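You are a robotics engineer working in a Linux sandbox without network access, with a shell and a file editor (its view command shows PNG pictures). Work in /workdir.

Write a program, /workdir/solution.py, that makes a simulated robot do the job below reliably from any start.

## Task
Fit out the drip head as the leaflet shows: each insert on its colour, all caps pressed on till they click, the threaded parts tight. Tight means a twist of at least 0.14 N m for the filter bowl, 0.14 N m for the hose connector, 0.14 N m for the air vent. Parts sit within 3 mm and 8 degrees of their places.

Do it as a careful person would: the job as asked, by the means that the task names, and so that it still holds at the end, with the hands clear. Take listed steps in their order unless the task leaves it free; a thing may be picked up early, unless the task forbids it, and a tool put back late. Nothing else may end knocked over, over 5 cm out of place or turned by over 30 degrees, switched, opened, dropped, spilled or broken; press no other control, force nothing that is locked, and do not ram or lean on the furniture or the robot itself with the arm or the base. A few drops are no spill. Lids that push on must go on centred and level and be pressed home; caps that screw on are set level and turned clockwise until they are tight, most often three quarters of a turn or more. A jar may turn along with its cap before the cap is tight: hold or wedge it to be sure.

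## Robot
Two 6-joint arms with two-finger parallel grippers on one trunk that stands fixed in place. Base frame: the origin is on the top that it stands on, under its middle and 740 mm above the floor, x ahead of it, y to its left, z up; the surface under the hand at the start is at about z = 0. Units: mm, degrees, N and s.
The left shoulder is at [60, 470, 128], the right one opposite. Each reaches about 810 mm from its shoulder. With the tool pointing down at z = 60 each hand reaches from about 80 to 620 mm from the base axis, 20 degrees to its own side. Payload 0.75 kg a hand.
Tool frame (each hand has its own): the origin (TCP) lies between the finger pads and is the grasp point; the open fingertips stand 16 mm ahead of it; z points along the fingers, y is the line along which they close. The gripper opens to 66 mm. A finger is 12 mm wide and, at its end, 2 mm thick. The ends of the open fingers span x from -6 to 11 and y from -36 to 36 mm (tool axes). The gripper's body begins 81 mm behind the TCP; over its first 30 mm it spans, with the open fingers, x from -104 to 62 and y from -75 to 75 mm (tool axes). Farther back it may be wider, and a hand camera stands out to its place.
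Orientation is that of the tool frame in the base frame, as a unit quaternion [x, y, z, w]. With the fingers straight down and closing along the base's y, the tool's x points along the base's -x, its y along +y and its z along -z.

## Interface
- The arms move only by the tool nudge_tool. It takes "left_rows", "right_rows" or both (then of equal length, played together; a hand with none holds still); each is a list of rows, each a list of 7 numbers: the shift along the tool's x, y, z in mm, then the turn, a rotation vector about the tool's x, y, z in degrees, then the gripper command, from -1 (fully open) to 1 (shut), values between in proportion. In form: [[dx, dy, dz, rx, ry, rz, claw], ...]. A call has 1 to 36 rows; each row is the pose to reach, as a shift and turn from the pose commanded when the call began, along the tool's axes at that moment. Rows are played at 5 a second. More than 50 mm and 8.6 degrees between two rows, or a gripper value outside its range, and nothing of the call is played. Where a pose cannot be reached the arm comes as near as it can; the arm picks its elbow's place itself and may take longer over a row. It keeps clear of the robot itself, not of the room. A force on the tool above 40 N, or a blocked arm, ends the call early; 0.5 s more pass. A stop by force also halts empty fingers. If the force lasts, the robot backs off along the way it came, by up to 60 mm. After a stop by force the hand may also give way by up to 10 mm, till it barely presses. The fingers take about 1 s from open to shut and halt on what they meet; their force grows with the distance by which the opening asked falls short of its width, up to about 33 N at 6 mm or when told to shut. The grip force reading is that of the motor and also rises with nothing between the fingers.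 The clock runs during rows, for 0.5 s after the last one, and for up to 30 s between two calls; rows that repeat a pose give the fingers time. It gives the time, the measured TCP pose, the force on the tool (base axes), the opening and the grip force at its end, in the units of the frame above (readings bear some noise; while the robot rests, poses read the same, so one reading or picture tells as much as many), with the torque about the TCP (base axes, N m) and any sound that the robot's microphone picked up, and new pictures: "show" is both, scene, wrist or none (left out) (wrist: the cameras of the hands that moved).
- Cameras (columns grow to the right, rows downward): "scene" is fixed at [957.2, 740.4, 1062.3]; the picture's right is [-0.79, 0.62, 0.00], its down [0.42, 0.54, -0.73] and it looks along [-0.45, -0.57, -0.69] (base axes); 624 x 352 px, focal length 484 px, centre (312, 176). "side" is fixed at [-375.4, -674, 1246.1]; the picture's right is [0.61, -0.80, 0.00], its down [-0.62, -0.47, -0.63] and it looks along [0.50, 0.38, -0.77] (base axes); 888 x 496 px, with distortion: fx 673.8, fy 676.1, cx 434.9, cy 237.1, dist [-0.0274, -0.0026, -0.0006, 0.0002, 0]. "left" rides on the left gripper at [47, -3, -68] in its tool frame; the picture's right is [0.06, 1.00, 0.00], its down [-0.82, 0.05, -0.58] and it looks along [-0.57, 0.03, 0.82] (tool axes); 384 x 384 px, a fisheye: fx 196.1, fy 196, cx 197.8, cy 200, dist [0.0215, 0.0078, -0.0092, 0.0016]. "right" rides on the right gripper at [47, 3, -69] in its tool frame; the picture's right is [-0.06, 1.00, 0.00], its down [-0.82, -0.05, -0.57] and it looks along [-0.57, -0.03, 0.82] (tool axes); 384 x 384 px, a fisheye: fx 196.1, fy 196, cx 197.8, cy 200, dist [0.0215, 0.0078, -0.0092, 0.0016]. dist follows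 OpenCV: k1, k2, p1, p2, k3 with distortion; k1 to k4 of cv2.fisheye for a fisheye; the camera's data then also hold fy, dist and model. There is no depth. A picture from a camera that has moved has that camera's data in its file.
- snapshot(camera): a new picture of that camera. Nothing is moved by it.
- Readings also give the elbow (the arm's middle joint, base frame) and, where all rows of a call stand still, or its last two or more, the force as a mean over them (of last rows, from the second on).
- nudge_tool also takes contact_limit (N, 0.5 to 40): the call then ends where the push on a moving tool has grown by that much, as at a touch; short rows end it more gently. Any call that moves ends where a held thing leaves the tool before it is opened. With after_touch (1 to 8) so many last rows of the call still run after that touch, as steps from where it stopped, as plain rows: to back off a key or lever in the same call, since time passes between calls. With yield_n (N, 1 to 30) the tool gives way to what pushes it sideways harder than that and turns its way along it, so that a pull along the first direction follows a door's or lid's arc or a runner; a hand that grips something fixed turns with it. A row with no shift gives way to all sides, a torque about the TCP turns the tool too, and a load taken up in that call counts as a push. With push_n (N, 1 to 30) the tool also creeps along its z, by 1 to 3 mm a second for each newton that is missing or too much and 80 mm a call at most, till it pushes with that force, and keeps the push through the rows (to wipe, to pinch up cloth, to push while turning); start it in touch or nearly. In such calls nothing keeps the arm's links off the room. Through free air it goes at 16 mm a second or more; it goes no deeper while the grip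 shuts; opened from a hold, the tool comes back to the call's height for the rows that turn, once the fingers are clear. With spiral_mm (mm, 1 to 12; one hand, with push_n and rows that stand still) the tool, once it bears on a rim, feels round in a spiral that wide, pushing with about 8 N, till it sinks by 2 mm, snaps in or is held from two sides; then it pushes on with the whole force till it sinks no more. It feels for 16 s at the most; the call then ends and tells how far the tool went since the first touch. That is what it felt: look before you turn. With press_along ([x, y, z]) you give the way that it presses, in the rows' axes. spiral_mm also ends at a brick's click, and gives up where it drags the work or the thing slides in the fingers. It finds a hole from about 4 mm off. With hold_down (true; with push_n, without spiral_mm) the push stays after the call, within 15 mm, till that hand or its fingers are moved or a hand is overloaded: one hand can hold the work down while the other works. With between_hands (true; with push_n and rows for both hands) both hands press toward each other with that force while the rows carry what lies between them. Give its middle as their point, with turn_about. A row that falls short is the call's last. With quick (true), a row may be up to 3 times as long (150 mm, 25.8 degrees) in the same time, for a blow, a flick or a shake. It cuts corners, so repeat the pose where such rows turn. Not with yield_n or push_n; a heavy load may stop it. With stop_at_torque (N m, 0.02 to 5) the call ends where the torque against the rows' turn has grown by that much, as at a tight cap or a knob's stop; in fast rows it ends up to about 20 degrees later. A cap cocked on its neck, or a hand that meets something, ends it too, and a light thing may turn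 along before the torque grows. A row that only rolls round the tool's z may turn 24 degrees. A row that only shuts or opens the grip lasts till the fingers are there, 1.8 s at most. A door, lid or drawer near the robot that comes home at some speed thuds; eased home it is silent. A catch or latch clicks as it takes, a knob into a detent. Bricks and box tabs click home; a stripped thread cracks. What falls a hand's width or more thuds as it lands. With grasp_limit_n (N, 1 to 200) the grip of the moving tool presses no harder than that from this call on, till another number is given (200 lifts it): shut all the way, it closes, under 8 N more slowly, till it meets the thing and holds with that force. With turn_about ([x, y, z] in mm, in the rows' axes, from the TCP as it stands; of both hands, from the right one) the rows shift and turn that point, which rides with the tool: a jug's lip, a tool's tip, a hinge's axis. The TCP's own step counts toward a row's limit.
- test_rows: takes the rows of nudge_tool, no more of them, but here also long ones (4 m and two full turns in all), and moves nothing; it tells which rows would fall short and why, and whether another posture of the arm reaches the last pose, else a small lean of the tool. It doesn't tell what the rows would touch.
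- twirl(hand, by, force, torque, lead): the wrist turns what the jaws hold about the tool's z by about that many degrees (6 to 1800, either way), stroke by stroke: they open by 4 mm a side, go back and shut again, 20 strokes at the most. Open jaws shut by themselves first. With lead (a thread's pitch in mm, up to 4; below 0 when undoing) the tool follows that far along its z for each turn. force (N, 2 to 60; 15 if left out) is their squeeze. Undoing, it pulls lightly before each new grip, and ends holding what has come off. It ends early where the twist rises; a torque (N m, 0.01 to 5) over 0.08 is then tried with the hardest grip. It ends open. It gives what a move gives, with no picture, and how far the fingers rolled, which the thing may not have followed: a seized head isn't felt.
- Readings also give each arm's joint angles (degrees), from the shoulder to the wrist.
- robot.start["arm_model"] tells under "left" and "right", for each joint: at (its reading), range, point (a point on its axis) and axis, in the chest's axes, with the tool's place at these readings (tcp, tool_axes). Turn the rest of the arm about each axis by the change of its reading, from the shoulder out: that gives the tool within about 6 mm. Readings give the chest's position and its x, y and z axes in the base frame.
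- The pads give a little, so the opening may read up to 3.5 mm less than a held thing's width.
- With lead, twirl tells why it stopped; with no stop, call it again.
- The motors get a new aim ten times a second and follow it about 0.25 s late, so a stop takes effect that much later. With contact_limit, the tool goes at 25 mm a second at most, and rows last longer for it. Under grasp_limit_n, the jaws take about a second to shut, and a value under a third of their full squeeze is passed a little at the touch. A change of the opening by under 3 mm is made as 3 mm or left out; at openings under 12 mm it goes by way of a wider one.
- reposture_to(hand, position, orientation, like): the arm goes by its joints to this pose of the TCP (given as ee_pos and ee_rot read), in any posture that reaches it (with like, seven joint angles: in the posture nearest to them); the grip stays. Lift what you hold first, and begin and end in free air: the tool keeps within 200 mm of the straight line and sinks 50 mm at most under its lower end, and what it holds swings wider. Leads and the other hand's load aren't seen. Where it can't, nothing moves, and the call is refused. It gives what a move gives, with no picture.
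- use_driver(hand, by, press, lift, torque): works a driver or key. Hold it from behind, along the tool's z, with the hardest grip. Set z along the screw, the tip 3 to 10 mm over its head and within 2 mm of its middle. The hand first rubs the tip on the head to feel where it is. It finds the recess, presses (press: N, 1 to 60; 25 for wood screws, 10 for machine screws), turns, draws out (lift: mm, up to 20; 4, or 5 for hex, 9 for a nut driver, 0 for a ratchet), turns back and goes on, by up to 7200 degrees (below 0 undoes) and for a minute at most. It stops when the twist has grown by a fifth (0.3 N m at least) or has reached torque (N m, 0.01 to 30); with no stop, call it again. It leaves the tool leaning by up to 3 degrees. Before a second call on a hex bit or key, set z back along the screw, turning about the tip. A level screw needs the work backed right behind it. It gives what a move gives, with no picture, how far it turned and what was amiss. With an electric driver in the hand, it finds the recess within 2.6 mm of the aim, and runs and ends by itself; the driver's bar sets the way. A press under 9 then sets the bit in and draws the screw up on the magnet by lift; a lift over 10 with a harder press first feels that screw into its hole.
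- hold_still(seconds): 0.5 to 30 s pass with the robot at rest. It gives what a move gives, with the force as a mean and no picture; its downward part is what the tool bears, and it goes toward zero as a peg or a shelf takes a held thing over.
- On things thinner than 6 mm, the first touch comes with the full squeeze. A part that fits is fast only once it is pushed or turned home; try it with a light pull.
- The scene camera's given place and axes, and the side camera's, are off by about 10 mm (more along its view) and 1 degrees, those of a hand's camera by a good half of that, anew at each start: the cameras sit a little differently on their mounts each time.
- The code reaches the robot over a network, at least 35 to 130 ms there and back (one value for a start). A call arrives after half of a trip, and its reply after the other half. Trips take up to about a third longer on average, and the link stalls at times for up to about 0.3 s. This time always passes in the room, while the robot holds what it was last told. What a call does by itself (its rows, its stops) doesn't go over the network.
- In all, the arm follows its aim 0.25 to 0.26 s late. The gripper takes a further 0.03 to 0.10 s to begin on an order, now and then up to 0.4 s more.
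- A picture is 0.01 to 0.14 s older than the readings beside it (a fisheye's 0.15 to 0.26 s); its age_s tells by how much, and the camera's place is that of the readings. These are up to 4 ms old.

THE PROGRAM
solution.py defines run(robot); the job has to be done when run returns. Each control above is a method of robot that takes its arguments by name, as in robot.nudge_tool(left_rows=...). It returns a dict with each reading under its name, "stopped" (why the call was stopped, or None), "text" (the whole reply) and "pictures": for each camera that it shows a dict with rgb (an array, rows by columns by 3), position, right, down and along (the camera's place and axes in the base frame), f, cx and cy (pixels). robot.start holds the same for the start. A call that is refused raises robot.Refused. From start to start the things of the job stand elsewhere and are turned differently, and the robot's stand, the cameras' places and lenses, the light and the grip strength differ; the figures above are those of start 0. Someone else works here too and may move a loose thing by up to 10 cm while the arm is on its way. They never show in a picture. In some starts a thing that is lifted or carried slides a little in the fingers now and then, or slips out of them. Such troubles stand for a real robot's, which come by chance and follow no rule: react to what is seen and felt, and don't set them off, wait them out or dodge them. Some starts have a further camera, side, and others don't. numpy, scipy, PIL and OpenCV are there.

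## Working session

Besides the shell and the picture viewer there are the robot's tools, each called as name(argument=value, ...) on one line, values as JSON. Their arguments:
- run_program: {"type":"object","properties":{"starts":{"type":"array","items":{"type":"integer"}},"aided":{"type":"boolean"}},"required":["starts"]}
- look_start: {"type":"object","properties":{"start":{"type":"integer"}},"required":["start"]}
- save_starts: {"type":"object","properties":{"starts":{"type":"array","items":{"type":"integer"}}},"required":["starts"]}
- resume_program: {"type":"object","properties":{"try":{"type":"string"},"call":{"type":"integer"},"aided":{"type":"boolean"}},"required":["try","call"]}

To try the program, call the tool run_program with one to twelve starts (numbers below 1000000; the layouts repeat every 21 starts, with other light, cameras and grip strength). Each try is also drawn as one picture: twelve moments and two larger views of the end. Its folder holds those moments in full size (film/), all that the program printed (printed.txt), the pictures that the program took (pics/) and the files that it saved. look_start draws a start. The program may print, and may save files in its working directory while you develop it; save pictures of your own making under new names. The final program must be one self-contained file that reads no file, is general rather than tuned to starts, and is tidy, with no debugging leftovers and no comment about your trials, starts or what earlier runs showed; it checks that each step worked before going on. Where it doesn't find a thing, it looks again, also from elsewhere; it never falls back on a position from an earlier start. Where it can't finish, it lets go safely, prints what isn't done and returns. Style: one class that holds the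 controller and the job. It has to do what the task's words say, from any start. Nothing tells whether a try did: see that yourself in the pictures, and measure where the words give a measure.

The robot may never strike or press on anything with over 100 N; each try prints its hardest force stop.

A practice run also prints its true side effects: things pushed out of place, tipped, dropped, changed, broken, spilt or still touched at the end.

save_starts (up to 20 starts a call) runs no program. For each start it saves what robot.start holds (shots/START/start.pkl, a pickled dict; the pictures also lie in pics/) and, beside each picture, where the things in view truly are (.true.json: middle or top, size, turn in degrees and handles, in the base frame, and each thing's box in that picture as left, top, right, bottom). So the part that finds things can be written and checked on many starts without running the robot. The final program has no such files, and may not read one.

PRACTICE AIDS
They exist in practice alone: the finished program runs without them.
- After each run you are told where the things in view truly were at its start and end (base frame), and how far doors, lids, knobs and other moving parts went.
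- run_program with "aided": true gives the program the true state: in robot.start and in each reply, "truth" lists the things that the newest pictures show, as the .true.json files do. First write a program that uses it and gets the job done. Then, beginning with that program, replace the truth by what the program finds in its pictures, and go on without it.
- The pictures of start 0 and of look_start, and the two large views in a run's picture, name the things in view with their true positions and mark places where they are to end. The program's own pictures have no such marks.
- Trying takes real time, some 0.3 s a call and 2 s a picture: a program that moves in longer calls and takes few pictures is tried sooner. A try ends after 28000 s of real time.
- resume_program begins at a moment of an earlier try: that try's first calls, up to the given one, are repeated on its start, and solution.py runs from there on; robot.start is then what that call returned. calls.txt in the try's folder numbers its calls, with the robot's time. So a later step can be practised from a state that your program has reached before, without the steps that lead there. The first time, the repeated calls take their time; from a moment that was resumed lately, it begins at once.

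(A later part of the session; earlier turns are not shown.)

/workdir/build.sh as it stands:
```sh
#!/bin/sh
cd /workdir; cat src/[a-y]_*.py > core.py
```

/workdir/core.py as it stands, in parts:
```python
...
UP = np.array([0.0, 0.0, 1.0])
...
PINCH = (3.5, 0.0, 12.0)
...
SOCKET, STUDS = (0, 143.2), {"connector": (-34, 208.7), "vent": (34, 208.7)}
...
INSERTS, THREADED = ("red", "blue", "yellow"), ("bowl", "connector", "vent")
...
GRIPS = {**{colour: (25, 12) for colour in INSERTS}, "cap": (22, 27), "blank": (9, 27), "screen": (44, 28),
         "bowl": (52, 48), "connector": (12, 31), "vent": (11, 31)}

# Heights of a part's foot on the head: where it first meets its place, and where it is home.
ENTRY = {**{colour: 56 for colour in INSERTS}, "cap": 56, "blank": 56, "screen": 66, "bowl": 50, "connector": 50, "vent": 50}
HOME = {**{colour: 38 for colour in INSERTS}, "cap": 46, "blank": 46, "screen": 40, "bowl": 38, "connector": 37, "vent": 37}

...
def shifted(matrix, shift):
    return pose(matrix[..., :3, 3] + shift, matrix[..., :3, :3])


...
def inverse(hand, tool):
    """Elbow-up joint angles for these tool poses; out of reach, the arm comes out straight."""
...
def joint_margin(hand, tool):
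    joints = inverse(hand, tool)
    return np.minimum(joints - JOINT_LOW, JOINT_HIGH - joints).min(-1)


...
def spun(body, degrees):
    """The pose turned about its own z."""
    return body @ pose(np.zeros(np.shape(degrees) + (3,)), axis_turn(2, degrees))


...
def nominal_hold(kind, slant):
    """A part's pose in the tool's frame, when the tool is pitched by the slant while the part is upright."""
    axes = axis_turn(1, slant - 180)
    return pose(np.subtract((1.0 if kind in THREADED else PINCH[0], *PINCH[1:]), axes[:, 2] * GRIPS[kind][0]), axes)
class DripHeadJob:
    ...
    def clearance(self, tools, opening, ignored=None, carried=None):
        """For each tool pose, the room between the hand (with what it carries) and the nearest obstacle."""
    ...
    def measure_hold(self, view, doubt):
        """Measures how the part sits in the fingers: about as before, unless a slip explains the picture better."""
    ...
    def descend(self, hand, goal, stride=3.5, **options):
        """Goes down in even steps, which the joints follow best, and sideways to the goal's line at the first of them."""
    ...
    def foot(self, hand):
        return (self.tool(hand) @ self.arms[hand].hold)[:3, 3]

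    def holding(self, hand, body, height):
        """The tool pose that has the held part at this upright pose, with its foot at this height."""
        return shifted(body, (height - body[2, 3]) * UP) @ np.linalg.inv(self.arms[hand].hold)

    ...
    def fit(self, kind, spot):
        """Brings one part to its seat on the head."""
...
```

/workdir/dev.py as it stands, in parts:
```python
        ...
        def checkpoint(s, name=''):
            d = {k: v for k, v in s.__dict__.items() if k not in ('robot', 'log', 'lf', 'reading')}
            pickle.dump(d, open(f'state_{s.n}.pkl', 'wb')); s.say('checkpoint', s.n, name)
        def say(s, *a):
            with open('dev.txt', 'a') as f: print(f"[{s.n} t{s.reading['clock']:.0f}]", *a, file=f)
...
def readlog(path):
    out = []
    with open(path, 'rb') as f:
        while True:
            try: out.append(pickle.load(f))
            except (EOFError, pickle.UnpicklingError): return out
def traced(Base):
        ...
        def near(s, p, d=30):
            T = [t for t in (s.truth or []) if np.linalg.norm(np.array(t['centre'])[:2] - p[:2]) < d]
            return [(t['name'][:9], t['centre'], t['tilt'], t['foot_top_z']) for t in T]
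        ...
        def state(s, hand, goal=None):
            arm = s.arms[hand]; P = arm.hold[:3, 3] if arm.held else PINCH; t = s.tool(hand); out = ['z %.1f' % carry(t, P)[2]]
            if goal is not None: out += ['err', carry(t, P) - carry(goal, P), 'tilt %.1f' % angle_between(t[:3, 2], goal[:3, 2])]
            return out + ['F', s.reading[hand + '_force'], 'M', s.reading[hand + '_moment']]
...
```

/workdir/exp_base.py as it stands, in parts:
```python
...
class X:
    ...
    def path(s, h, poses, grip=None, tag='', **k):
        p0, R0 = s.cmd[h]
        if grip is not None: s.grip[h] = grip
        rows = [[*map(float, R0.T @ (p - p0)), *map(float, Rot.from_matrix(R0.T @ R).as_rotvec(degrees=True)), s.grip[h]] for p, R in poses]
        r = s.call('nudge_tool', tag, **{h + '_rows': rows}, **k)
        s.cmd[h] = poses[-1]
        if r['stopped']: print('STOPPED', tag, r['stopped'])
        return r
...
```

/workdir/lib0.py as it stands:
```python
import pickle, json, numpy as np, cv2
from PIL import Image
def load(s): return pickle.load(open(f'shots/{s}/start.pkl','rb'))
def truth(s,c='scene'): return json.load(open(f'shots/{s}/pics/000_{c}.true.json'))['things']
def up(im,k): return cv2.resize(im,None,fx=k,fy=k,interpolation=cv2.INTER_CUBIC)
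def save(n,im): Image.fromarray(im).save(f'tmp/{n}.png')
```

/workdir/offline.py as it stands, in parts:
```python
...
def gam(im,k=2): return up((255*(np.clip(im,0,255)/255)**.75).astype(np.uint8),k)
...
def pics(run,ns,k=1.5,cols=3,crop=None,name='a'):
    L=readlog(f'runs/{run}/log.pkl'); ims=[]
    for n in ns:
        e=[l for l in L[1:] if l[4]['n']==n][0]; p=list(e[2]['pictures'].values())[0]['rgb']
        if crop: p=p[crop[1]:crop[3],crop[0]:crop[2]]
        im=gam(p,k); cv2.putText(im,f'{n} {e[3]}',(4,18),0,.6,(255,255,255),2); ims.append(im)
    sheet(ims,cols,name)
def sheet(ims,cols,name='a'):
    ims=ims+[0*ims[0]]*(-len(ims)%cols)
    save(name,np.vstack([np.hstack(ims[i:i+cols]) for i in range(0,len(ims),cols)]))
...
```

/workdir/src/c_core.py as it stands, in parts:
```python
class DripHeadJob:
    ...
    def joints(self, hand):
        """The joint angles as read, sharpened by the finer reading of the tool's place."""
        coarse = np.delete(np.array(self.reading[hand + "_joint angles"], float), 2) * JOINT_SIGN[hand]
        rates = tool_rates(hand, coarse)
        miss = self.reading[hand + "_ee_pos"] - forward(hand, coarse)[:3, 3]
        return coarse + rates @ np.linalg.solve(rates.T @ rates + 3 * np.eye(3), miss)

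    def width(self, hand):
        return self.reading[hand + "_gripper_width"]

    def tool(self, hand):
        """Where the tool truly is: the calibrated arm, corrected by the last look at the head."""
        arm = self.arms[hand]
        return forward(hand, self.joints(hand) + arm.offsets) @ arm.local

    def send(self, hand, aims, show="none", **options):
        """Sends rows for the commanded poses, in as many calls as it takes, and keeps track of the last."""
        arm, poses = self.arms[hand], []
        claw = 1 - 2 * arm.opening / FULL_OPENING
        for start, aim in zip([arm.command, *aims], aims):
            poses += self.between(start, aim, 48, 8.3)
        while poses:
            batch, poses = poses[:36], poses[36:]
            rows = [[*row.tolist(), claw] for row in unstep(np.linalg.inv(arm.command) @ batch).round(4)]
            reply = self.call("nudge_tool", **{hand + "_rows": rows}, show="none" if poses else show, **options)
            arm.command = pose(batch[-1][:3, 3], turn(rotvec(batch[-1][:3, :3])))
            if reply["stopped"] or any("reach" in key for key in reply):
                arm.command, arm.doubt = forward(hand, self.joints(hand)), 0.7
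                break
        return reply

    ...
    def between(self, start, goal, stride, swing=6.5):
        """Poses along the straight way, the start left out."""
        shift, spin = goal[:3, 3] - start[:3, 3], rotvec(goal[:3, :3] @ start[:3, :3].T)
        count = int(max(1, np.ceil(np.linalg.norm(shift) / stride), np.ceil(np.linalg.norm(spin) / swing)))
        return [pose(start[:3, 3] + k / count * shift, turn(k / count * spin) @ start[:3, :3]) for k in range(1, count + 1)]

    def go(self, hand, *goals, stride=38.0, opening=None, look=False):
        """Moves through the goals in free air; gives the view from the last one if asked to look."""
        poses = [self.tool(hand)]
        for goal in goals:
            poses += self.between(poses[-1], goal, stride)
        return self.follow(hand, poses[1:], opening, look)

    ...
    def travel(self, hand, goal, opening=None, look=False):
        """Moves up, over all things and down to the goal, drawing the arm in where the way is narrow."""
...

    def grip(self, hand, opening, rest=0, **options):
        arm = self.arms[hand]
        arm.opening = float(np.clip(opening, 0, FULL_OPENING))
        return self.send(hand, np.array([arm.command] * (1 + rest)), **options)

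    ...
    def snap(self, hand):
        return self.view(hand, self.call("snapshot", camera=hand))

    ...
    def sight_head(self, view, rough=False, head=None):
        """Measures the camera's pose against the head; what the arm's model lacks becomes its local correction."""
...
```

```bash
cd /workdir && cat offline.py t31.py; ls runs
```

```text
import os; os.environ['OPENBLAS_NUM_THREADS']='1'
import pickle,time
from core import *
from lib0 import save,up,load,truth
np.set_printoptions(precision=2,suppress=True,linewidth=200)
def job(start): return DripHeadJob(Record(start=start))
def viewof(j,h,r):
    if 'left_ee_pos' in r: j.reading=r
    return j.view(h,r)
def gam(im,k=2): return up((255*(np.clip(im,0,255)/255)**.75).astype(np.uint8),k)
def dots(v,px,k=2,col=(0,255,0)):
    for p in px: cv2.circle(v,tuple(((p+.5)*k-.5).round().astype(int)),1,col,-1)
from dev import readlog
def pics(run,ns,k=1.5,cols=3,crop=None,name='a'):
    L=readlog(f'runs/{run}/log.pkl'); ims=[]
    for n in ns:
        e=[l for l in L[1:] if l[4]['n']==n][0]; p=list(e[2]['pictures'].values())[0]['rgb']
        if crop: p=p[crop[1]:crop[3],crop[0]:crop[2]]
        im=gam(p,k); cv2.putText(im,f'{n} {e[3]}',(4,18),0,.6,(255,255,255),2); ims.append(im)
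    sheet(ims,cols,name)
def sheet(ims,cols,name='a'):
    ims=ims+[0*ims[0]]*(-len(ims)%cols)
    save(name,np.vstack([np.hstack(ims[i:i+cols]) for i in range(0,len(ims),cols)]))
def plot(series,title='',size=(420,320)):
    W,H=size; im=np.full((H,W,3),255,np.uint8)
    X=np.concatenate([np.asarray(s[0],float) for s in series]);Y=np.concatenate([np.asarray(s[1],float) for s in series])
    x0,x1,y0,y1=X.min(),X.max()+1e-9,Y.min(),Y.max()+1e-9
    f=lambda x,y:(int(45+(x-x0)/(x1-x0)*(W-60)),int(H-25-(y-y0)/(y1-y0)*(H-50)))
    for t in np.linspace(0,1,5):
        x,y=x0+t*(x1-x0),y0+t*(y1-y0)
        cv2.line(im,f(x,y0),f(x,y1),(225,)*3); cv2.line(im,f(x0,y),f(x1,y),(225,)*3)
        cv2.putText(im,f'{x:.3g}',(f(x,y0)[0]-14,H-8),0,.38,(0,0,0)); cv2.putText(im,f'{y:.3g}',(2,f(x0,y)[1]+4),0,.38,(0,0,0))
    for s,c in zip(series,[(220,0,0),(0,0,220),(0,150,0),(200,120,0),(150,0,150),(0,150,150)]*3):
        P=[f(x,y) for x,y in zip(*s)]
        for a,b in zip(P,P[1:]): cv2.line(im,a,b,c,1,cv2.LINE_AA)
        for a in P: cv2.circle(im,a,2,c,-1)
    cv2.putText(im,title,(50,15),0,.5,(0,0,0)); return im
import glob
def restore(run,n=None):
    L=readlog(f'runs/{run}/log.pkl'); j=job(L[0][2])
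    f=sorted(glob.glob(f'runs/{run}/state_*.pkl'),key=lambda s:int(s.split('_')[-1][:-4]))
    d=pickle.load(open(f[-1] if n is None else f'runs/{run}/state_{n}.pkl','rb'))
    for k in ('head','sightings'): setattr(j,k,d[k])
    for h in HANDS: j.arms[h].__dict__.update({k:v for k,v in d['arms'][h].__dict__.items() if k in('offsets','mount','finger_fits')})
    return j,L
def views(j,L,tag=None,ns=None):
    out=[]
    for l in L[1:]:
        if (tag is None or l[3]==tag) and (ns is None or l[4]['n'] in ns) and l[2].get('pictures'):
            for h in l[2]['pictures']:
                if h in HANDS: v=viewof(j,h,l[2]); v.n=l[4]['n']; v.truth=l[2].get('truth'); out.append(v)
    return out
def pix(v,P): return project(v.lens,carry(np.linalg.inv(v.camera),P))
def closeup(v,P,size=70,px=280):
    """Perspective crop around a point, world-up at the top."""
    d=unit(P-v.camera[:3,3]); r=unit(np.cross(d,UP)); u=np.cross(r,d); g=np.linspace(-size/2,size/2,px)
    G=P+g[None,:,None]*r-g[:,None,None]*u
    return gam(cv2.remap(v.lens['rgb'],pix(v,G).astype(np.float32),None,cv2.INTER_CUBIC),1),G
from offline import *
import sys
STEPS=[(c,(x,y)) for x,y,c in OUTLETS if c!='dark']+[('cap',(x,y)) for x,y,c in OUTLETS if c!='dark']+[('blank',(x,y)) for x,y,c in OUTLETS if c=='dark']+[('screen',SOCKET),('bowl',SOCKET)]+list(STUDS.items())
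runs=sys.argv[1:] or ['008_start13','008_start23','008_start9','008_start1']+[f'007_start{s}' for s in (0,6,10,11,15,19,20)]
for run in runs:
    j,L=restore(run)
    for v in views(j,L,'survey'): j.take_stock(v)
    j.raise_walls(); out=[]; t0=time.time()
    for kind,spot in STEPS:
        P=sorted([p for p in j.parts if p.kind==kind and j.on_table(p)],key=lambda p:-min(p.votes,.6)-(p.pose[2,2]>.7))
        if not P: out.append(f'{kind}:NONE'); continue
        p=P[0]; seat=j.head@pose((*spot,HOME[kind])); txt=kind+':'
        try:
            for k in range(3):
                m=j.plan(p,seat); sl=np.degrees(np.arctan2(m.hold[0,2],-m.hold[2,2]))
                txt+=f'{m.hand[0]}{sl:.0f}({m.cost:.0f})'
                if m.goal is seat: break
                p.pose=m.goal; txt+='>'
        except j.Setback as e: txt+=f'FAIL{middle(p).round()}'
        out.append(txt); j.parts=[q for q in j.parts if q is not p]; p.seat=(*spot,HOME[kind]); j.fitted.append(p)
    print(run,round(time.time()-t0,1),' '.join(out))
003_start0
004_start1
004_start13
004_start8
005_start1
005_start8
006_start8
007_start0
007_start10
007_start11
007_start13
007_start15
007_start19
007_start20
007_start23
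007_start6
007_start9
008_start1
008_start13
008_start23
008_start9
009_start1
009_start13
009_start23
009_start9
010_start8
011_start9
012_start9
013_start9
```

View /workdir/start0/pics/000_side.png

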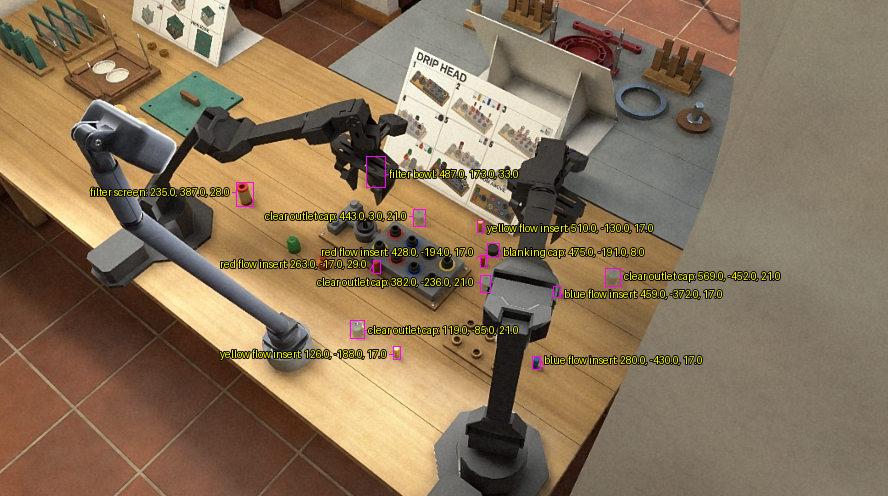

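```bash
cd /workdir && ls runs/013_start9 runs/013_start9/film | head -50; grep -n "=====\|tight\|start \|room\|released\|hold\|head\|desc" runs/013_start9/dev.txt | cut -c1-220 | tail -40
```

```text
runs/013_start9:
calls.txt
dev.txt
film
film.png
log.pkl
pics
printed.txt
solution.py
state_193.pkl
state_324.pkl
state_458.pkl

runs/013_start9/film:
00_129s.png
01_156s.png
02_175s.png
03_205s.png
04_241s.png
05_284s.png
06_316s.png
07_370s.png
08_435s.png
09_511s.png
10_569s.png
11_659s.png
1:[59 t130] ===== bowl (0, 143.2)
6:[62 t136]   desc z 51.6 err [-0.13 -1.01  0.2 ] tilt 0.1 F [3.1, -2.6, 6.3] M [0.18, 0.28, 0.03]
8:[64 t140]   hold [ 1.36  0.1  61.94] [-0. -0.] d [ 0.34  0.1  -1.04] (141, 0.79) w 45.8
9:[64 t140] room [14, 14, 14, 14, 14, 14, 14, 14, 14, 14, 14, 14, 14, 14, 14, 14, 14, 14, 14, 14, 14, 14, 14, 14, 14, 14, 14, 14, 14, 14, 14, 14, 14, 14, -9, -9, -9, -9, -9, -9, -9, 14, 14, 14, 14, 14, 14, 14, 14, 14, 14
10:[64 t140] start 1 11.997051476945988
11:[65 t143]   head (132, 0.75) [ 0.47  0.55  0.   -0.09  0.11 -0.03]
12:[65 t143]   hold [ 1.41  0.09 61.88] [-0. -0.] d [ 0.05 -0.01 -0.07] (130, 0.73) w 45.8
13:[66 t147]   desc z 56.8 err [1.69 2.7  0.76] tilt 0.2 F [1.3, -1.7, 5.4] M [0.27, 0.18, 0.04]
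14:[67 t148]   desc z 49.4 err [-0.26 -0.33  0.44] tilt 0.4 F [2.2, -2.2, 5.0] M [0.18, 0.19, -0.01]
15:[68 t149]   desc z 47.4 err [ 0.39 -0.43  2.39] tilt 0.4 F [5.4, -6.1, 11.3] M [0.29, 0.45, 0.03]
16:[69 t150]   desc z 47.4 err [ 0.57 -0.56  5.38] tilt 0.6 F [7.2, -8.8, 16.4] M [0.39, 0.49, 0.03]
103:[193 t313]   released [('filter sc', [330.0, 72.0, 66.0], 0, [38.0, 93.0]), ('filter bo', [330.0, 73.0, 71.0], 0, [38.0, 104.0])]
105:[193 t313] ===== connector (-34, 208.7)
110:[196 t319]   desc z 12.2 err [ 0.76 -0.47 -0.86] tilt 0.2 F [2.7, -1.4, 5.2] M [0.17, 0.26, -0.01]
112:[198 t322]   hold [ 0.87 -0.11 19.27] [0.04 0.  ] d [ 0.21 -0.11 -2.09] (59, 0.86) w 29.3
113:[198 t322] room [11, 11, 11, 11, 11, 11, 11, 10, 6, 3, 2, 0, 0, 0, 2, 3, 4, 5, 4, 5, 4, 3, 3, 4, 5, 7, 10, 11, 11, 11, 11, 11, 11, 11, -9, -9, -9, -9, -9, -9, -9, 11, 11, 11, 11, 10, 7, 5, 4, 3, 3, 4, 4, 4, 5, 4, 3, 
114:[198 t322] start 8 2.9646900222308874
115:[199 t325]   head None [0. 0. 0. 0. 0. 0.]
116:[199 t325]   hold [ 0.91 -0.12 19.22] [0.04 0.  ] d [ 0.03 -0.01 -0.05] (53, 0.77) w 29.3
117:[200 t326]   desc z 54.9 err [-0.43 -0.86 -1.15] tilt 0.2 F [0.2, -2.9, 5.8] M [0.26, 0.27, 0.06]
118:[201 t327]   desc z 48.1 err [ 0.97 -0.91 -0.94] tilt 0.2 F [0.2, -2.9, 5.7] M [0.21, 0.24, 0.07]
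119:[202 t328]   desc z 45.8 err [ 0.05 -0.94  0.75] tilt 0.1 F [6.3, -9.9, 7.4] M [0.27, 0.4, 0.01]
120:[203 t329]   desc z 45.6 err [ 0.22 -0.99  3.58] tilt 0.4 F [1.8, -4.8, 18.1] M [0.49, 0.27, -0.01]
205:[321 t478] tight []
207:[324 t482]   released []
209:[324 t482] ===== vent (34, 208.7)
214:[327 t488]   desc z 10.6 err [-0.58  0.01 -0.23] tilt 0.2 F [1.6, -2.2, 6.7] M [0.32, 0.12, 0.1]
216:[329 t491]   hold [ 0.74 -0.06 21.6 ] [-0.  0.] d [ 0.34 -0.06 -0.14] (34, 0.55) w 29.8
217:[329 t491] room [12, 10, 7, 5, 3, 3, 3, 3, 5, 5, 6, 6, 6, 5, 3, 3, 3, 4, 7, 9, 12, 12, 12, 12, 12, 12, 12, 12, 12, 12, 12, 12, 12, 12, 12, 12, 12, 12, 9, -9, -9, -9, -9, -9, -9, -9, -9, 6, 6, 5, 4, 3, 3, 3, 5, 7, 10,
218:[329 t491] start 38 8.464639051828287
219:[330 t498]   head None [0. 0. 0. 0. 0. 0.]
220:[330 t498]   hold [ 0.81 -0.09 21.56] [-0.  0.] d [ 0.07 -0.02 -0.05] (42, 0.66) w 29.8
221:[331 t500]   desc z 55.6 err [ 0.47 -0.09 -0.42] tilt 0.2 F [1.2, -2.2, 4.9] M [0.26, 0.13, 0.02]
222:[332 t501]   desc z 50.0 err [ 0.78 -0.19  1.05] tilt 0.2 F [2.8, -1.9, 5.8] M [0.22, 0.2, -0.01]
223:[333 t501]   desc z 45.1 err [ 0.2  -0.27  0.07] tilt 0.4 F [0.2, 1.2, 7.3] M [0.22, 0.05, -0.02]
224:[334 t502]   desc z 45.1 err [ 0.24 -0.23  3.07] tilt 0.3 F [2.1, -1.2, 7.8] M [0.16, 0.31, 0.02]
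311:[458 t659]   released []
```

```bash
cd /workdir && sed -n 225,311p runs/013_start9/dev.txt | cut -c1-170 | awk 'NR%7==6 || NR%7==1'; python3 -c "
from offline import *
pics('013_start9',[335,341,351,381,411,441,451,458],1.0,4)
" 2>&1 | tail -2; grep -n 'show.*wrist\|snapshot' runs/013_start9/calls.txt | tail -18 | cut -c1-100
```

```text
[335 t502]     []
[340 t508]   turn 0 4 lag6 0.73 z 45.0 err [ 0.58 -0.31 -0.1 ] tilt 0.2 F [1.6, 0.0, 0.6] M [0.28, 0.19, 0.09] w 29.8 31.7
[343 t511]     []
[350 t521]   turn 1 4 lag6 0.43 z 42.8 err [ 1.38  0.25 -0.2 ] tilt 0.1 F [-6.5, 9.3, 1.2] M [-0.24, -0.4, 0.03] w 29.8 31.7
[353 t524]     []
[360 t534]   turn 2 4 lag6 0.43 z 43.5 err [ 0.8  -0.02 -0.45] tilt 0.1 F [-5.0, 8.2, 0.7] M [-0.09, -0.23, 0.0] w 29.8 32.0
[363 t537]     []
[370 t547]   turn 3 4 lag6 0.33 z 43.9 err [ 1.1   0.12 -0.52] tilt 0.1 F [12.4, -13.0, 0.4] M [0.39, 0.16, 0.04] w 29.8 32.0
[373 t550]     []
[380 t559]   turn 4 4 lag6 0.13 z 45.0 err [ 0.84 -0.1  -0.58] tilt 0.3 F [14.3, -16.5, -0.5] M [0.41, 0.14, 0.06] w 29.6 32.2
[383 t562]     []
[390 t572]   turn 5 4 lag6 0.33 z 45.7 err [ 0.89 -0.07 -0.46] tilt 0.2 F [7.6, -7.7, -2.6] M [0.39, -0.02, 0.04] w 29.4 32.2
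[393 t575]     []
[400 t585]   turn 6 4 lag6 0.33 z 47.0 err [ 0.62 -0.11 -0.41] tilt 0.1 F [3.8, -3.1, 2.1] M [0.3, 0.36, 0.11] w 29.4 31.9
[403 t588]     []
[410 t598]   turn 7 4 lag6 0.34 z 48.2 err [-0.41 -1.11 -0.31] tilt 0.3 F [4.4, -5.8, -5.9] M [0.18, 0.12, 0.07] w 29.3 31.8
[413 t600]     []
[420 t610]   turn 8 4 lag6 0.44 z 51.5 err [ 0.35 -0.55  1.18] tilt 0.2 F [-1.9, 3.3, 4.2] M [-0.1, -0.17, 0.04] w 26.2 31.6
[423 t613]     []
[430 t623]   turn 9 4 lag6 0.34 z 51.7 err [ 1.19 -0.    0.64] tilt 0.2 F [7.0, -5.4, 12.6] M [0.35, 0.08, 0.05] w 25.5 31.9
[433 t626]     []
[440 t635]   turn 10 4 lag6 0.24 z 51.0 err [ 0.87 -0.08 -0.53] tilt 0.1 F [14.8, -16.6, 0.1] M [0.4, 0.11, 0.04] w 25.5 31.8
[443 t638]     []
[450 t648]   turn 11 4 lag6 0.94 z 53.9 err [ 0.21 -0.68 -0.34] tilt 0.0 F [9.3, -10.8, -0.2] M [0.0, 0.17, 0.16] w 25.5 32.2
[453 t651]     []
70:70 149.8 s snapshot
204:204 328.8 s snapshot
321:321 478.4 s snapshot
335:335 502.2 s snapshot
```

```bash
cd /workdir && python3 -c "
from offline import *
L=readlog('runs/013_start9/log.pkl')
ns=[l[4]['n'] for l in L[1:] if l[2].get('pictures') and l[4]['n']>=329]
print(ns)
pics('013_start9',[ns[i] for i in (1,2,3,5,7,9,11,-1)],1.0,4)
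"
```

```text
[329, 330, 335, 341, 351, 361, 371, 381, 391, 401, 411, 421, 431, 441, 451, 458]
```

View /workdir/tmp/a.png

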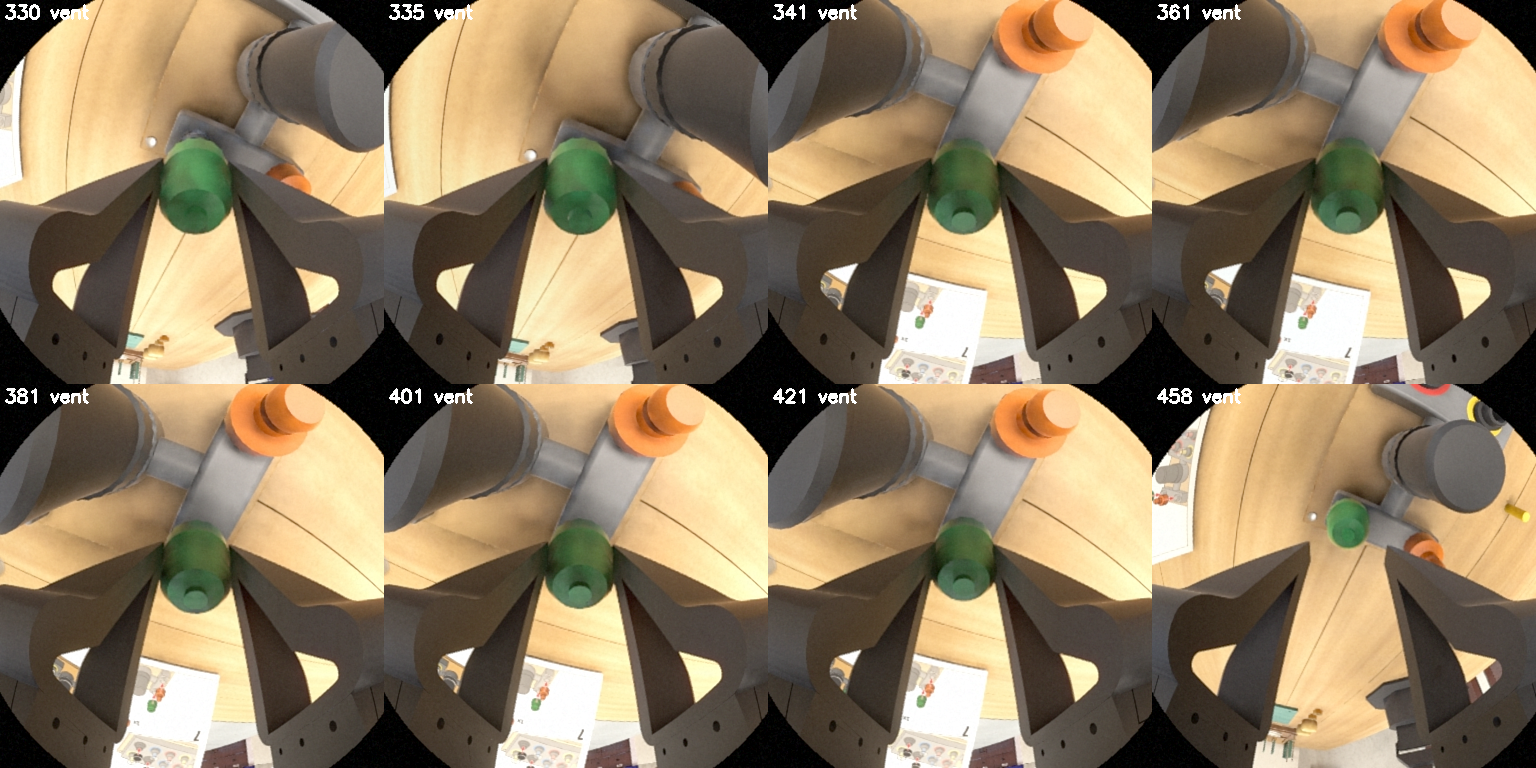

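View /workdir/runs/013_start9/film.png

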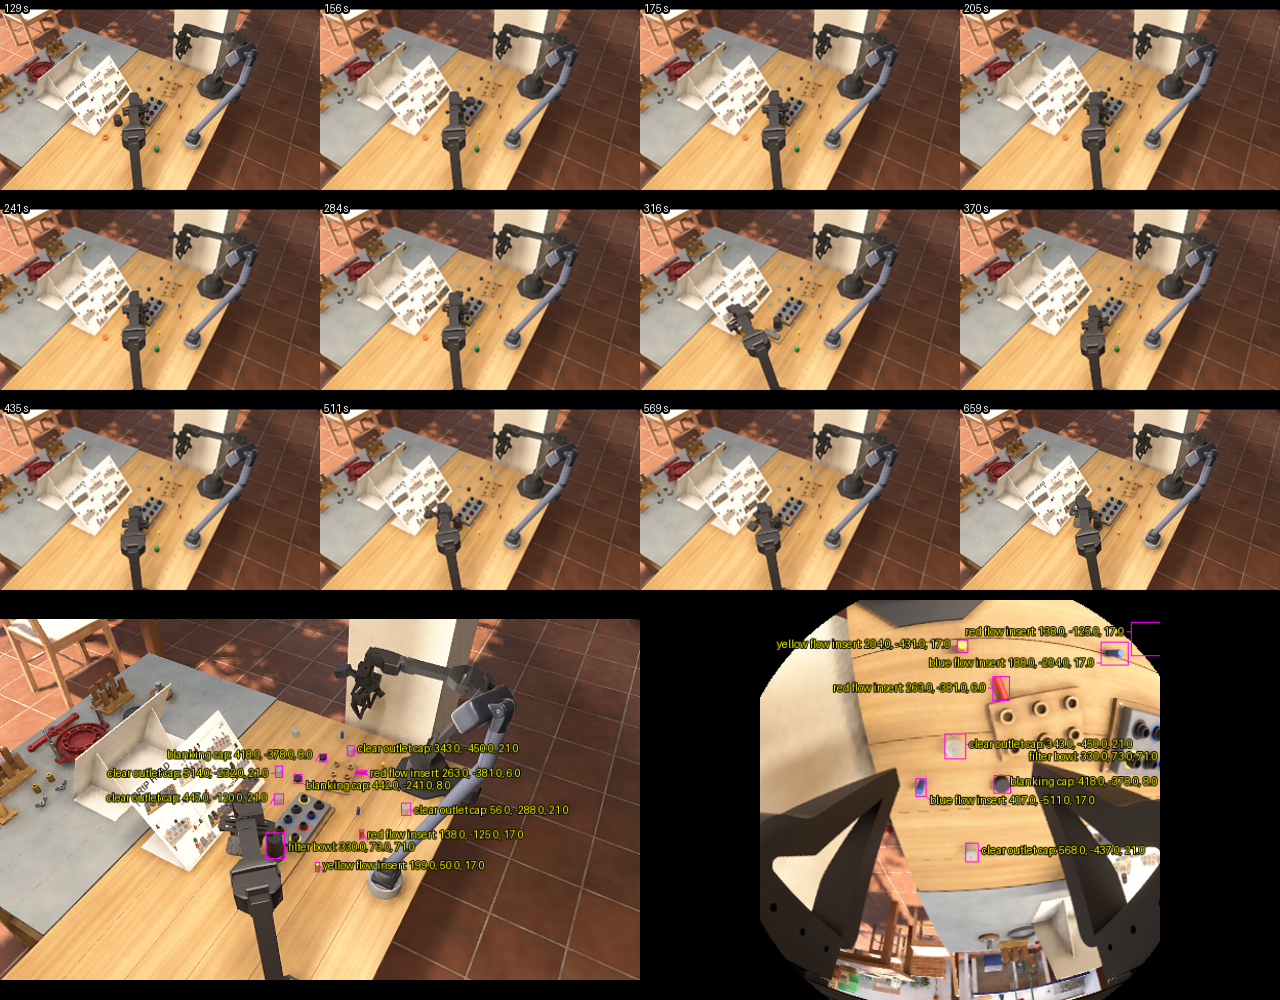

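```bash
cd /workdir && sed -n 186,206p runs/013_start9/dev.txt | cut -c1-150 | tail -8; sed -n 96,102p runs/013_start9/dev.txt | cut -c1-150; python3 -c "
from offline import *
L=readlog('runs/013_start9/log.pkl')
g=lambda n:[l for l in L[1:] if l[4]['n']==n][0][2]['pictures']['left']['rgb']
ims=[gam(g(195)[60:260,100:300],2.5),gam(g(198)[60:260,100:300],2.5),gam(g(330)[60:260,100:300],2.5),gam(g(341)[0:200,184:384],2.5)]
p=L[0][2]['pictures']; print(p.keys())
import PIL.Image as I
s=np.array(I.open('start0/pics/000_side.png').convert('RGB')); ims.append(gam(s[85:210,300:425],4))
s=np.array(I.open('runs/013_start9/film/00_129s.png').convert('RGB')); print(s.shape); ims.append(gam(s[30:155,320:445],4))
sheet(ims,3)
"
```

```text
[315 t472]   turn 11 0 lag6 0.09 z 35.1 err [ 0.53 -1.08 -0.14] tilt 0.2 F [-5.9, 11.0, 0.6] M [-0.44, -0.19, 0.05] w 29.1 32.1
[316 t473]   turn 11 1 lag6 0.69 z 35.0 err [ 0.46 -1.12 -0.28] tilt 0.2 F [-2.2, 7.1, 4.6] M [-0.43, 0.19, 0.1] w 29.1 32.1
[317 t475]   turn 11 2 lag6 0.08 z 34.6 err [ 0.05 -1.21 -0.65] tilt 0.3 F [9.6, -14.1, 4.3] M [0.34, 0.06, 0.17] w 29.1 31.6
[318 t476]   turn 11 3 lag6 0.09 z 34.5 err [-0.05 -1.2  -0.78] tilt 0.2 F [8.6, -14.5, 1.0] M [0.3, 0.05, 0.02] w 29.1 32.1
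[319 t477]   turn 11 4 lag6 0.86 z 34.7 err [-0.07 -1.05 -0.53] tilt 0.3 F [8.8, -12.6, -0.5] M [0.28, 0.32, 0.2] w 29.1 31.8
[320 t478]   turn 11 5 lag6 1.92 z 34.7 err [-0.12 -1.16 -0.63] tilt 0.3 F [11.0, -15.2, 0.7] M [0.22, 0.44, 0.42] w 29.1 32.4
[321 t478] tight []
[324 t482]   go z 88.2 err [-1.39 -1.03  1.22] tilt 0.4 F [4.1, -6.3, -5.6] M [0.25, 0.07, -0.02]
[182 t299]   turn 11 1 lag6 0.18 z 38.0 err [ 0.89 -2.54 -0.48] tilt 0.6 F [7.6, -10.3, -6.7] M [-0.29, 0.07, 0.03] w 46.0 31.6
[183 t300]   turn 11 2 lag6 0.24 z 37.9 err [ 0.33 -2.73 -0.56] tilt 0.6 F [6.8, -10.6, -1.0] M [-0.06, 0.2, 0.06] w 46.0 32.5
[184 t301]   turn 11 3 lag6 0.29 z 37.8 err [-0.43 -2.86 -0.66] tilt 0.6 F [6.2, -8.2, -1.4] M [-0.33, 0.21, 0.07] w 46.0 32.1
[185 t302]   turn 11 4 lag6 0.65 z 37.5 err [-0.58 -2.52 -0.96] tilt 0.4 F [5.6, -9.5, -2.1] M [-0.15, -0.09, 0.18] w 46.0 32.0
[186 t303]   turn 11 5 lag6 1.11 z 37.4 err [-1.35 -2.35 -1.06] tilt 0.5 F [11.8, -21.6, -0.6] M [0.31, 0.17, 0.28] w 46.0 31.9
[188 t305]     [('filter sc', [330.0, 72.0, 66.0], 0, [38.0, 93.0]), ('filter bo', [330.0, 73.0, 71.0], 0, [38.0, 104.0])]
[193 t313]   go z 134.3 err [-0.01  0.22  1.69] tilt 0.3 F [1.4, -0.4, -8.1] M [-0.28, -0.11, 0.02]
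dict_keys(['scene', 'right', 'left', 'side'])
(400, 640, 3)
```

View /workdir/tmp/a.png

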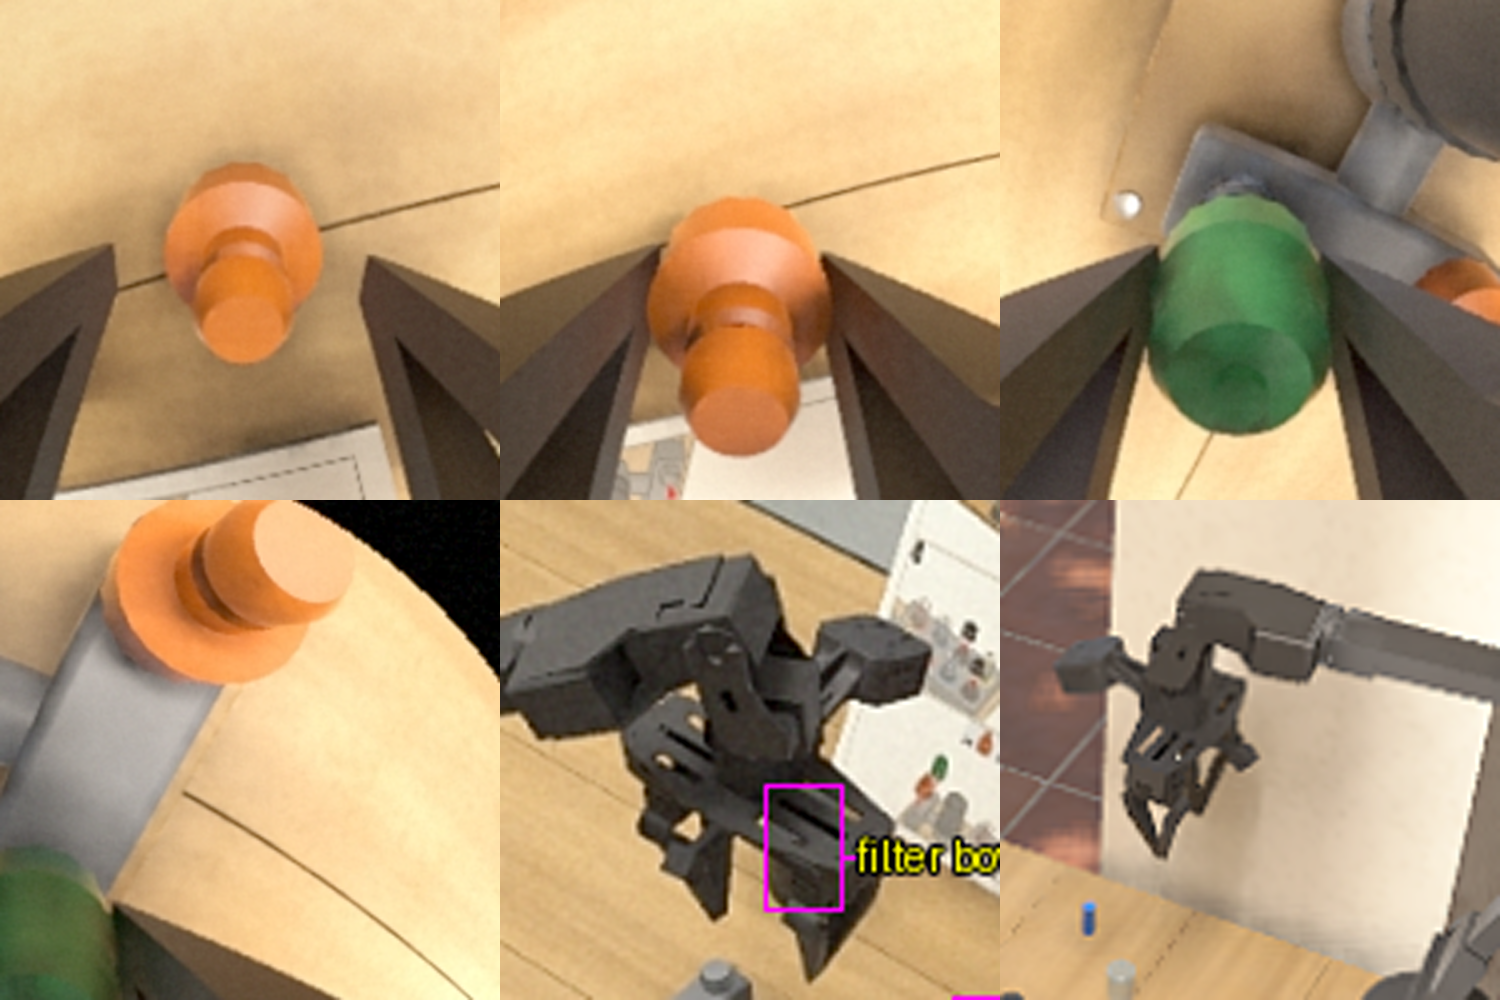

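```bash
cd /workdir && python3 - <<'E'
import re
p='src/a_head.py'; s=open(p).read()
s=s.replace('"bowl": (52, 48), "connector": (12, 31), "vent": (11, 31)}','"bowl": (52, 48), "connector": (30, 16), "vent": (23, 27)}')
s=s.replace('"screen": 66, "bowl": 50, "connector": 50, "vent": 50}','"screen": 66, "bowl": 50, "connector": 50, "vent": 50}')
s=s.replace('"screen": 40, "bowl": 38, "connector": 37, "vent": 37}','"screen": 38, "bowl": 38, "connector": 37, "vent": 37}')
open(p,'w').write(s)
p='src/b_math.py'; s=open(p).read()
s=s.replace('(1.0 if kind in THREADED else PINCH[0]','(0.5 if kind in THREADED else PINCH[0]')
open(p,'w').write(s)
p='src/c_core.py'; s=open(p).read()
s=s.replace('''    def send(self, hand, aims, show="none", **options):''','''    def send(self, hand, aims, show="none", swing=8.3, **options):''')
s=s.replace("poses += self.between(start, aim, 48, 8.3)","poses += self.between(start, aim, 48, swing)")
s=s.replace('''    def grip(self, hand, opening, rest=0, **options):''','''    def roll(self, hand, degrees, swing, rest=0, **options):
        """Turns the wrist alone, clockwise as seen from behind the hand, by this swing a row."""
        count = int(np.ceil(abs(degrees) / swing))
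        angles = np.r_[np.arange(1, count + 1) / count, np.ones(rest)] * degrees
        return self.send(hand, spun(self.arms[hand].command, angles), swing=24, **options)

    def grip(self, hand, opening, rest=0, **options):''')
open(p,'w').write(s)
E
./build.sh
cat > solution.py <<'E'
import sys,os; sys.path.insert(0,'/workdir')
from core import *
import dev, traceback
class J(dev.traced(DripHeadJob)):
    def stroke_range(s,hand,body):
        kind=s.arms[hand].held.kind
        bodies=spun(body,np.arange(0,360,5.)); tools=np.array([s.holding(hand,b,HOME[kind]) for b in bodies])
        order=np.argsort(inverse(hand,tools)[:,5]); bodies,tools=bodies[order],tools[order]
        room=np.where(joint_margin(hand,tools)>0,s.clearance(tools,GRIPS[kind][1]+9),-9)
        s.say('room',room.round().astype(int).tolist())
        ends=np.flatnonzero(np.diff(np.r_[0,room>5,0])).reshape(-1,2); a,b=ends[np.diff(ends).argmax()]
        return bodies[a],5*(b-a-1)
    def rep(s,hand,*a):
        arm=s.arms[hand]; s.say('  ',*a,'q6 %.1f lag6 %.2f'%(s.joints(hand)[5],(inverse(hand,arm.command)-s.joints(hand))[5]),*s.state(hand),'xy',s.tool(hand)[:2,3],'w',s.width(hand),s.reading[hand+'_grasp_force'])
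    def screw(s,hand,body):
        arm=s.arms[hand]; kind=arm.held.kind; z0=s.foot(hand)[2]; turned=0; span=s.span
        for stroke in range(14):
            q0=s.joints(hand)[5]
            r=s.roll(hand,span,10,stop_at_torque=.15); turned+=s.joints(hand)[5]-q0
            s.rep(hand,'stroke',stroke,'turned %.0f'%turned, s.near(s.foot(hand))); s.snap(hand)
            if r['stopped'] and turned>700: break
            w=s.width(hand); s.grip(hand,w+9); s.rep(hand,'open')
            s.roll(hand,q0-s.joints(hand)[5],24); s.rep(hand,'back')
            arm.hold=nominal_hold(kind,0); arm.hold[0,3]=0
            goal=s.holding(hand,body,max(HOME[kind],z0-turned/120))
            s.go(hand,shifted(goal,6*UP)); s.descend(hand,goal,free=True); s.grip(hand,0); s.rep(hand,'shut')
        s.checkpoint('at tight')
        r=s.grip(hand,0,rest=3); s.rep(hand,'still')
        for k in range(16):
            if s.joints(hand)[5]>172: break
            r=s.roll(hand,2 if k<8 else 4,2,rest=3); s.rep(hand,'more',k)
        s.snap(hand)
    def enter(s,hand,body):
        kind=s.arms[hand].held.kind
        if kind not in THREADED: return super().enter(hand,body)
        view=s.travel(hand,s.holding(hand,body,108 if kind=='bowl' else 67),look=True); s.sight_head(view); s.measure_hold(view,.4)
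        for z in (54,47,43,40):
            s.descend(hand,s.holding(hand,body,z),free=z>50)
            if s.foot(hand)[2]>z+2.5: break
        s.snap(hand); s.say('   ',s.near(s.foot(hand)))
    def install(s,hand,body):
        body,s.span=s.stroke_range(hand,body); s.say('span',s.span)
        return super().install(hand,body)
def run(robot):
    s=J(robot,resume='/workdir/runs/009_start9/state_59.pkl')
    try:
        for kind,spot in [('bowl',SOCKET)]+list(STUDS.items()): s.fit(kind,spot)
    except Exception: s.say(traceback.format_exc())
E
```

```text
(no output)
```

resume_program(try="009_start9", call=59, aided=true)

```text
start 9: the program ran to its end; ended at 436 s after 164 calls; force stops 0; side effects: none; picture: runs/014_start9/film.png
truly, at the start (base frame, mm): red flow insert middle [263.0, -381.0, 6.0], turned -70.0 degrees; blue flow insert middle [188.0, -204.0, 17.0], turned -135.0 degrees; yellow flow insert middle [204.0, -431.0, 17.0], turned 92.0 degrees; yellow flow insert middle [199.0, 50.0, 17.0], turned -48.0 degrees; red flow insert middle [138.0, -125.0, 17.0], turned 106.0 degrees; blue flow insert middle [407.0, -511.0, 17.0], turned -33.0 degrees; filter screen middle [434.0, 173.0, 28.0], turned 176.0 degrees; clear outlet cap middle [445.0, -120.0, 21.0], turned -28.0 degrees; clear outlet cap middle [568.0, -437.0, 21.0], turned 47.0 degrees; blanking cap middle [418.0, -378.0, 8.0], turned 103.0 degrees; clear outlet cap middle [343.0, -450.0, 21.0], turned -104.0 degrees; clear outlet cap middle [476.0, -58.0, 21.0], turned 71.0 degrees; clear outlet cap middle [56.0, -288.0, 21.0], turned -9.0 degrees; clear outlet cap middle [514.0, -232.0, 21.0], turned -126.0 degrees; blanking cap middle [442.0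, -241.0, 8.0], turned -31.0 degrees; filter bowl middle [462.0, 98.0, 33.0], turned -48.0 degrees
truly, at the end (base frame, mm): red flow insert middle [263.0, -381.0, 6.0], turned -70.0 degrees; blue flow insert middle [188.0, -204.0, 17.0], turned -135.0 degrees; yellow flow insert middle [204.0, -431.0, 17.0], turned 92.0 degrees; yellow flow insert middle [199.0, 50.0, 17.0], turned -48.0 degrees; red flow insert middle [138.0, -125.0, 17.0], turned 106.0 degrees; blue flow insert middle [407.0, -511.0, 17.0], turned -33.0 degrees; filter screen middle [330.0, 72.0, 66.0], turned 156.0 degrees; clear outlet cap middle [445.0, -120.0, 21.0], turned -28.0 degrees; clear outlet cap middle [568.0, -437.0, 21.0], turned 47.0 degrees; blanking cap middle [418.0, -378.0, 8.0], turned 103.0 degrees; clear outlet cap middle [343.0, -450.0, 21.0], turned -104.0 degrees; clear outlet cap middle [476.0, -58.0, 21.0], turned 71.0 degrees; clear outlet cap middle [56.0, -288.0, 21.0], turned -9.0 degrees; clear outlet cap middle [514.0, -232.0, 21.0], turned -126.0 degrees; blanking cap middle [442.0, -241.0, 8.0], turned -31.0 degrees; filter bowl middle [330.0, 73.0, 71.0], turned 118.0 degrees
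```

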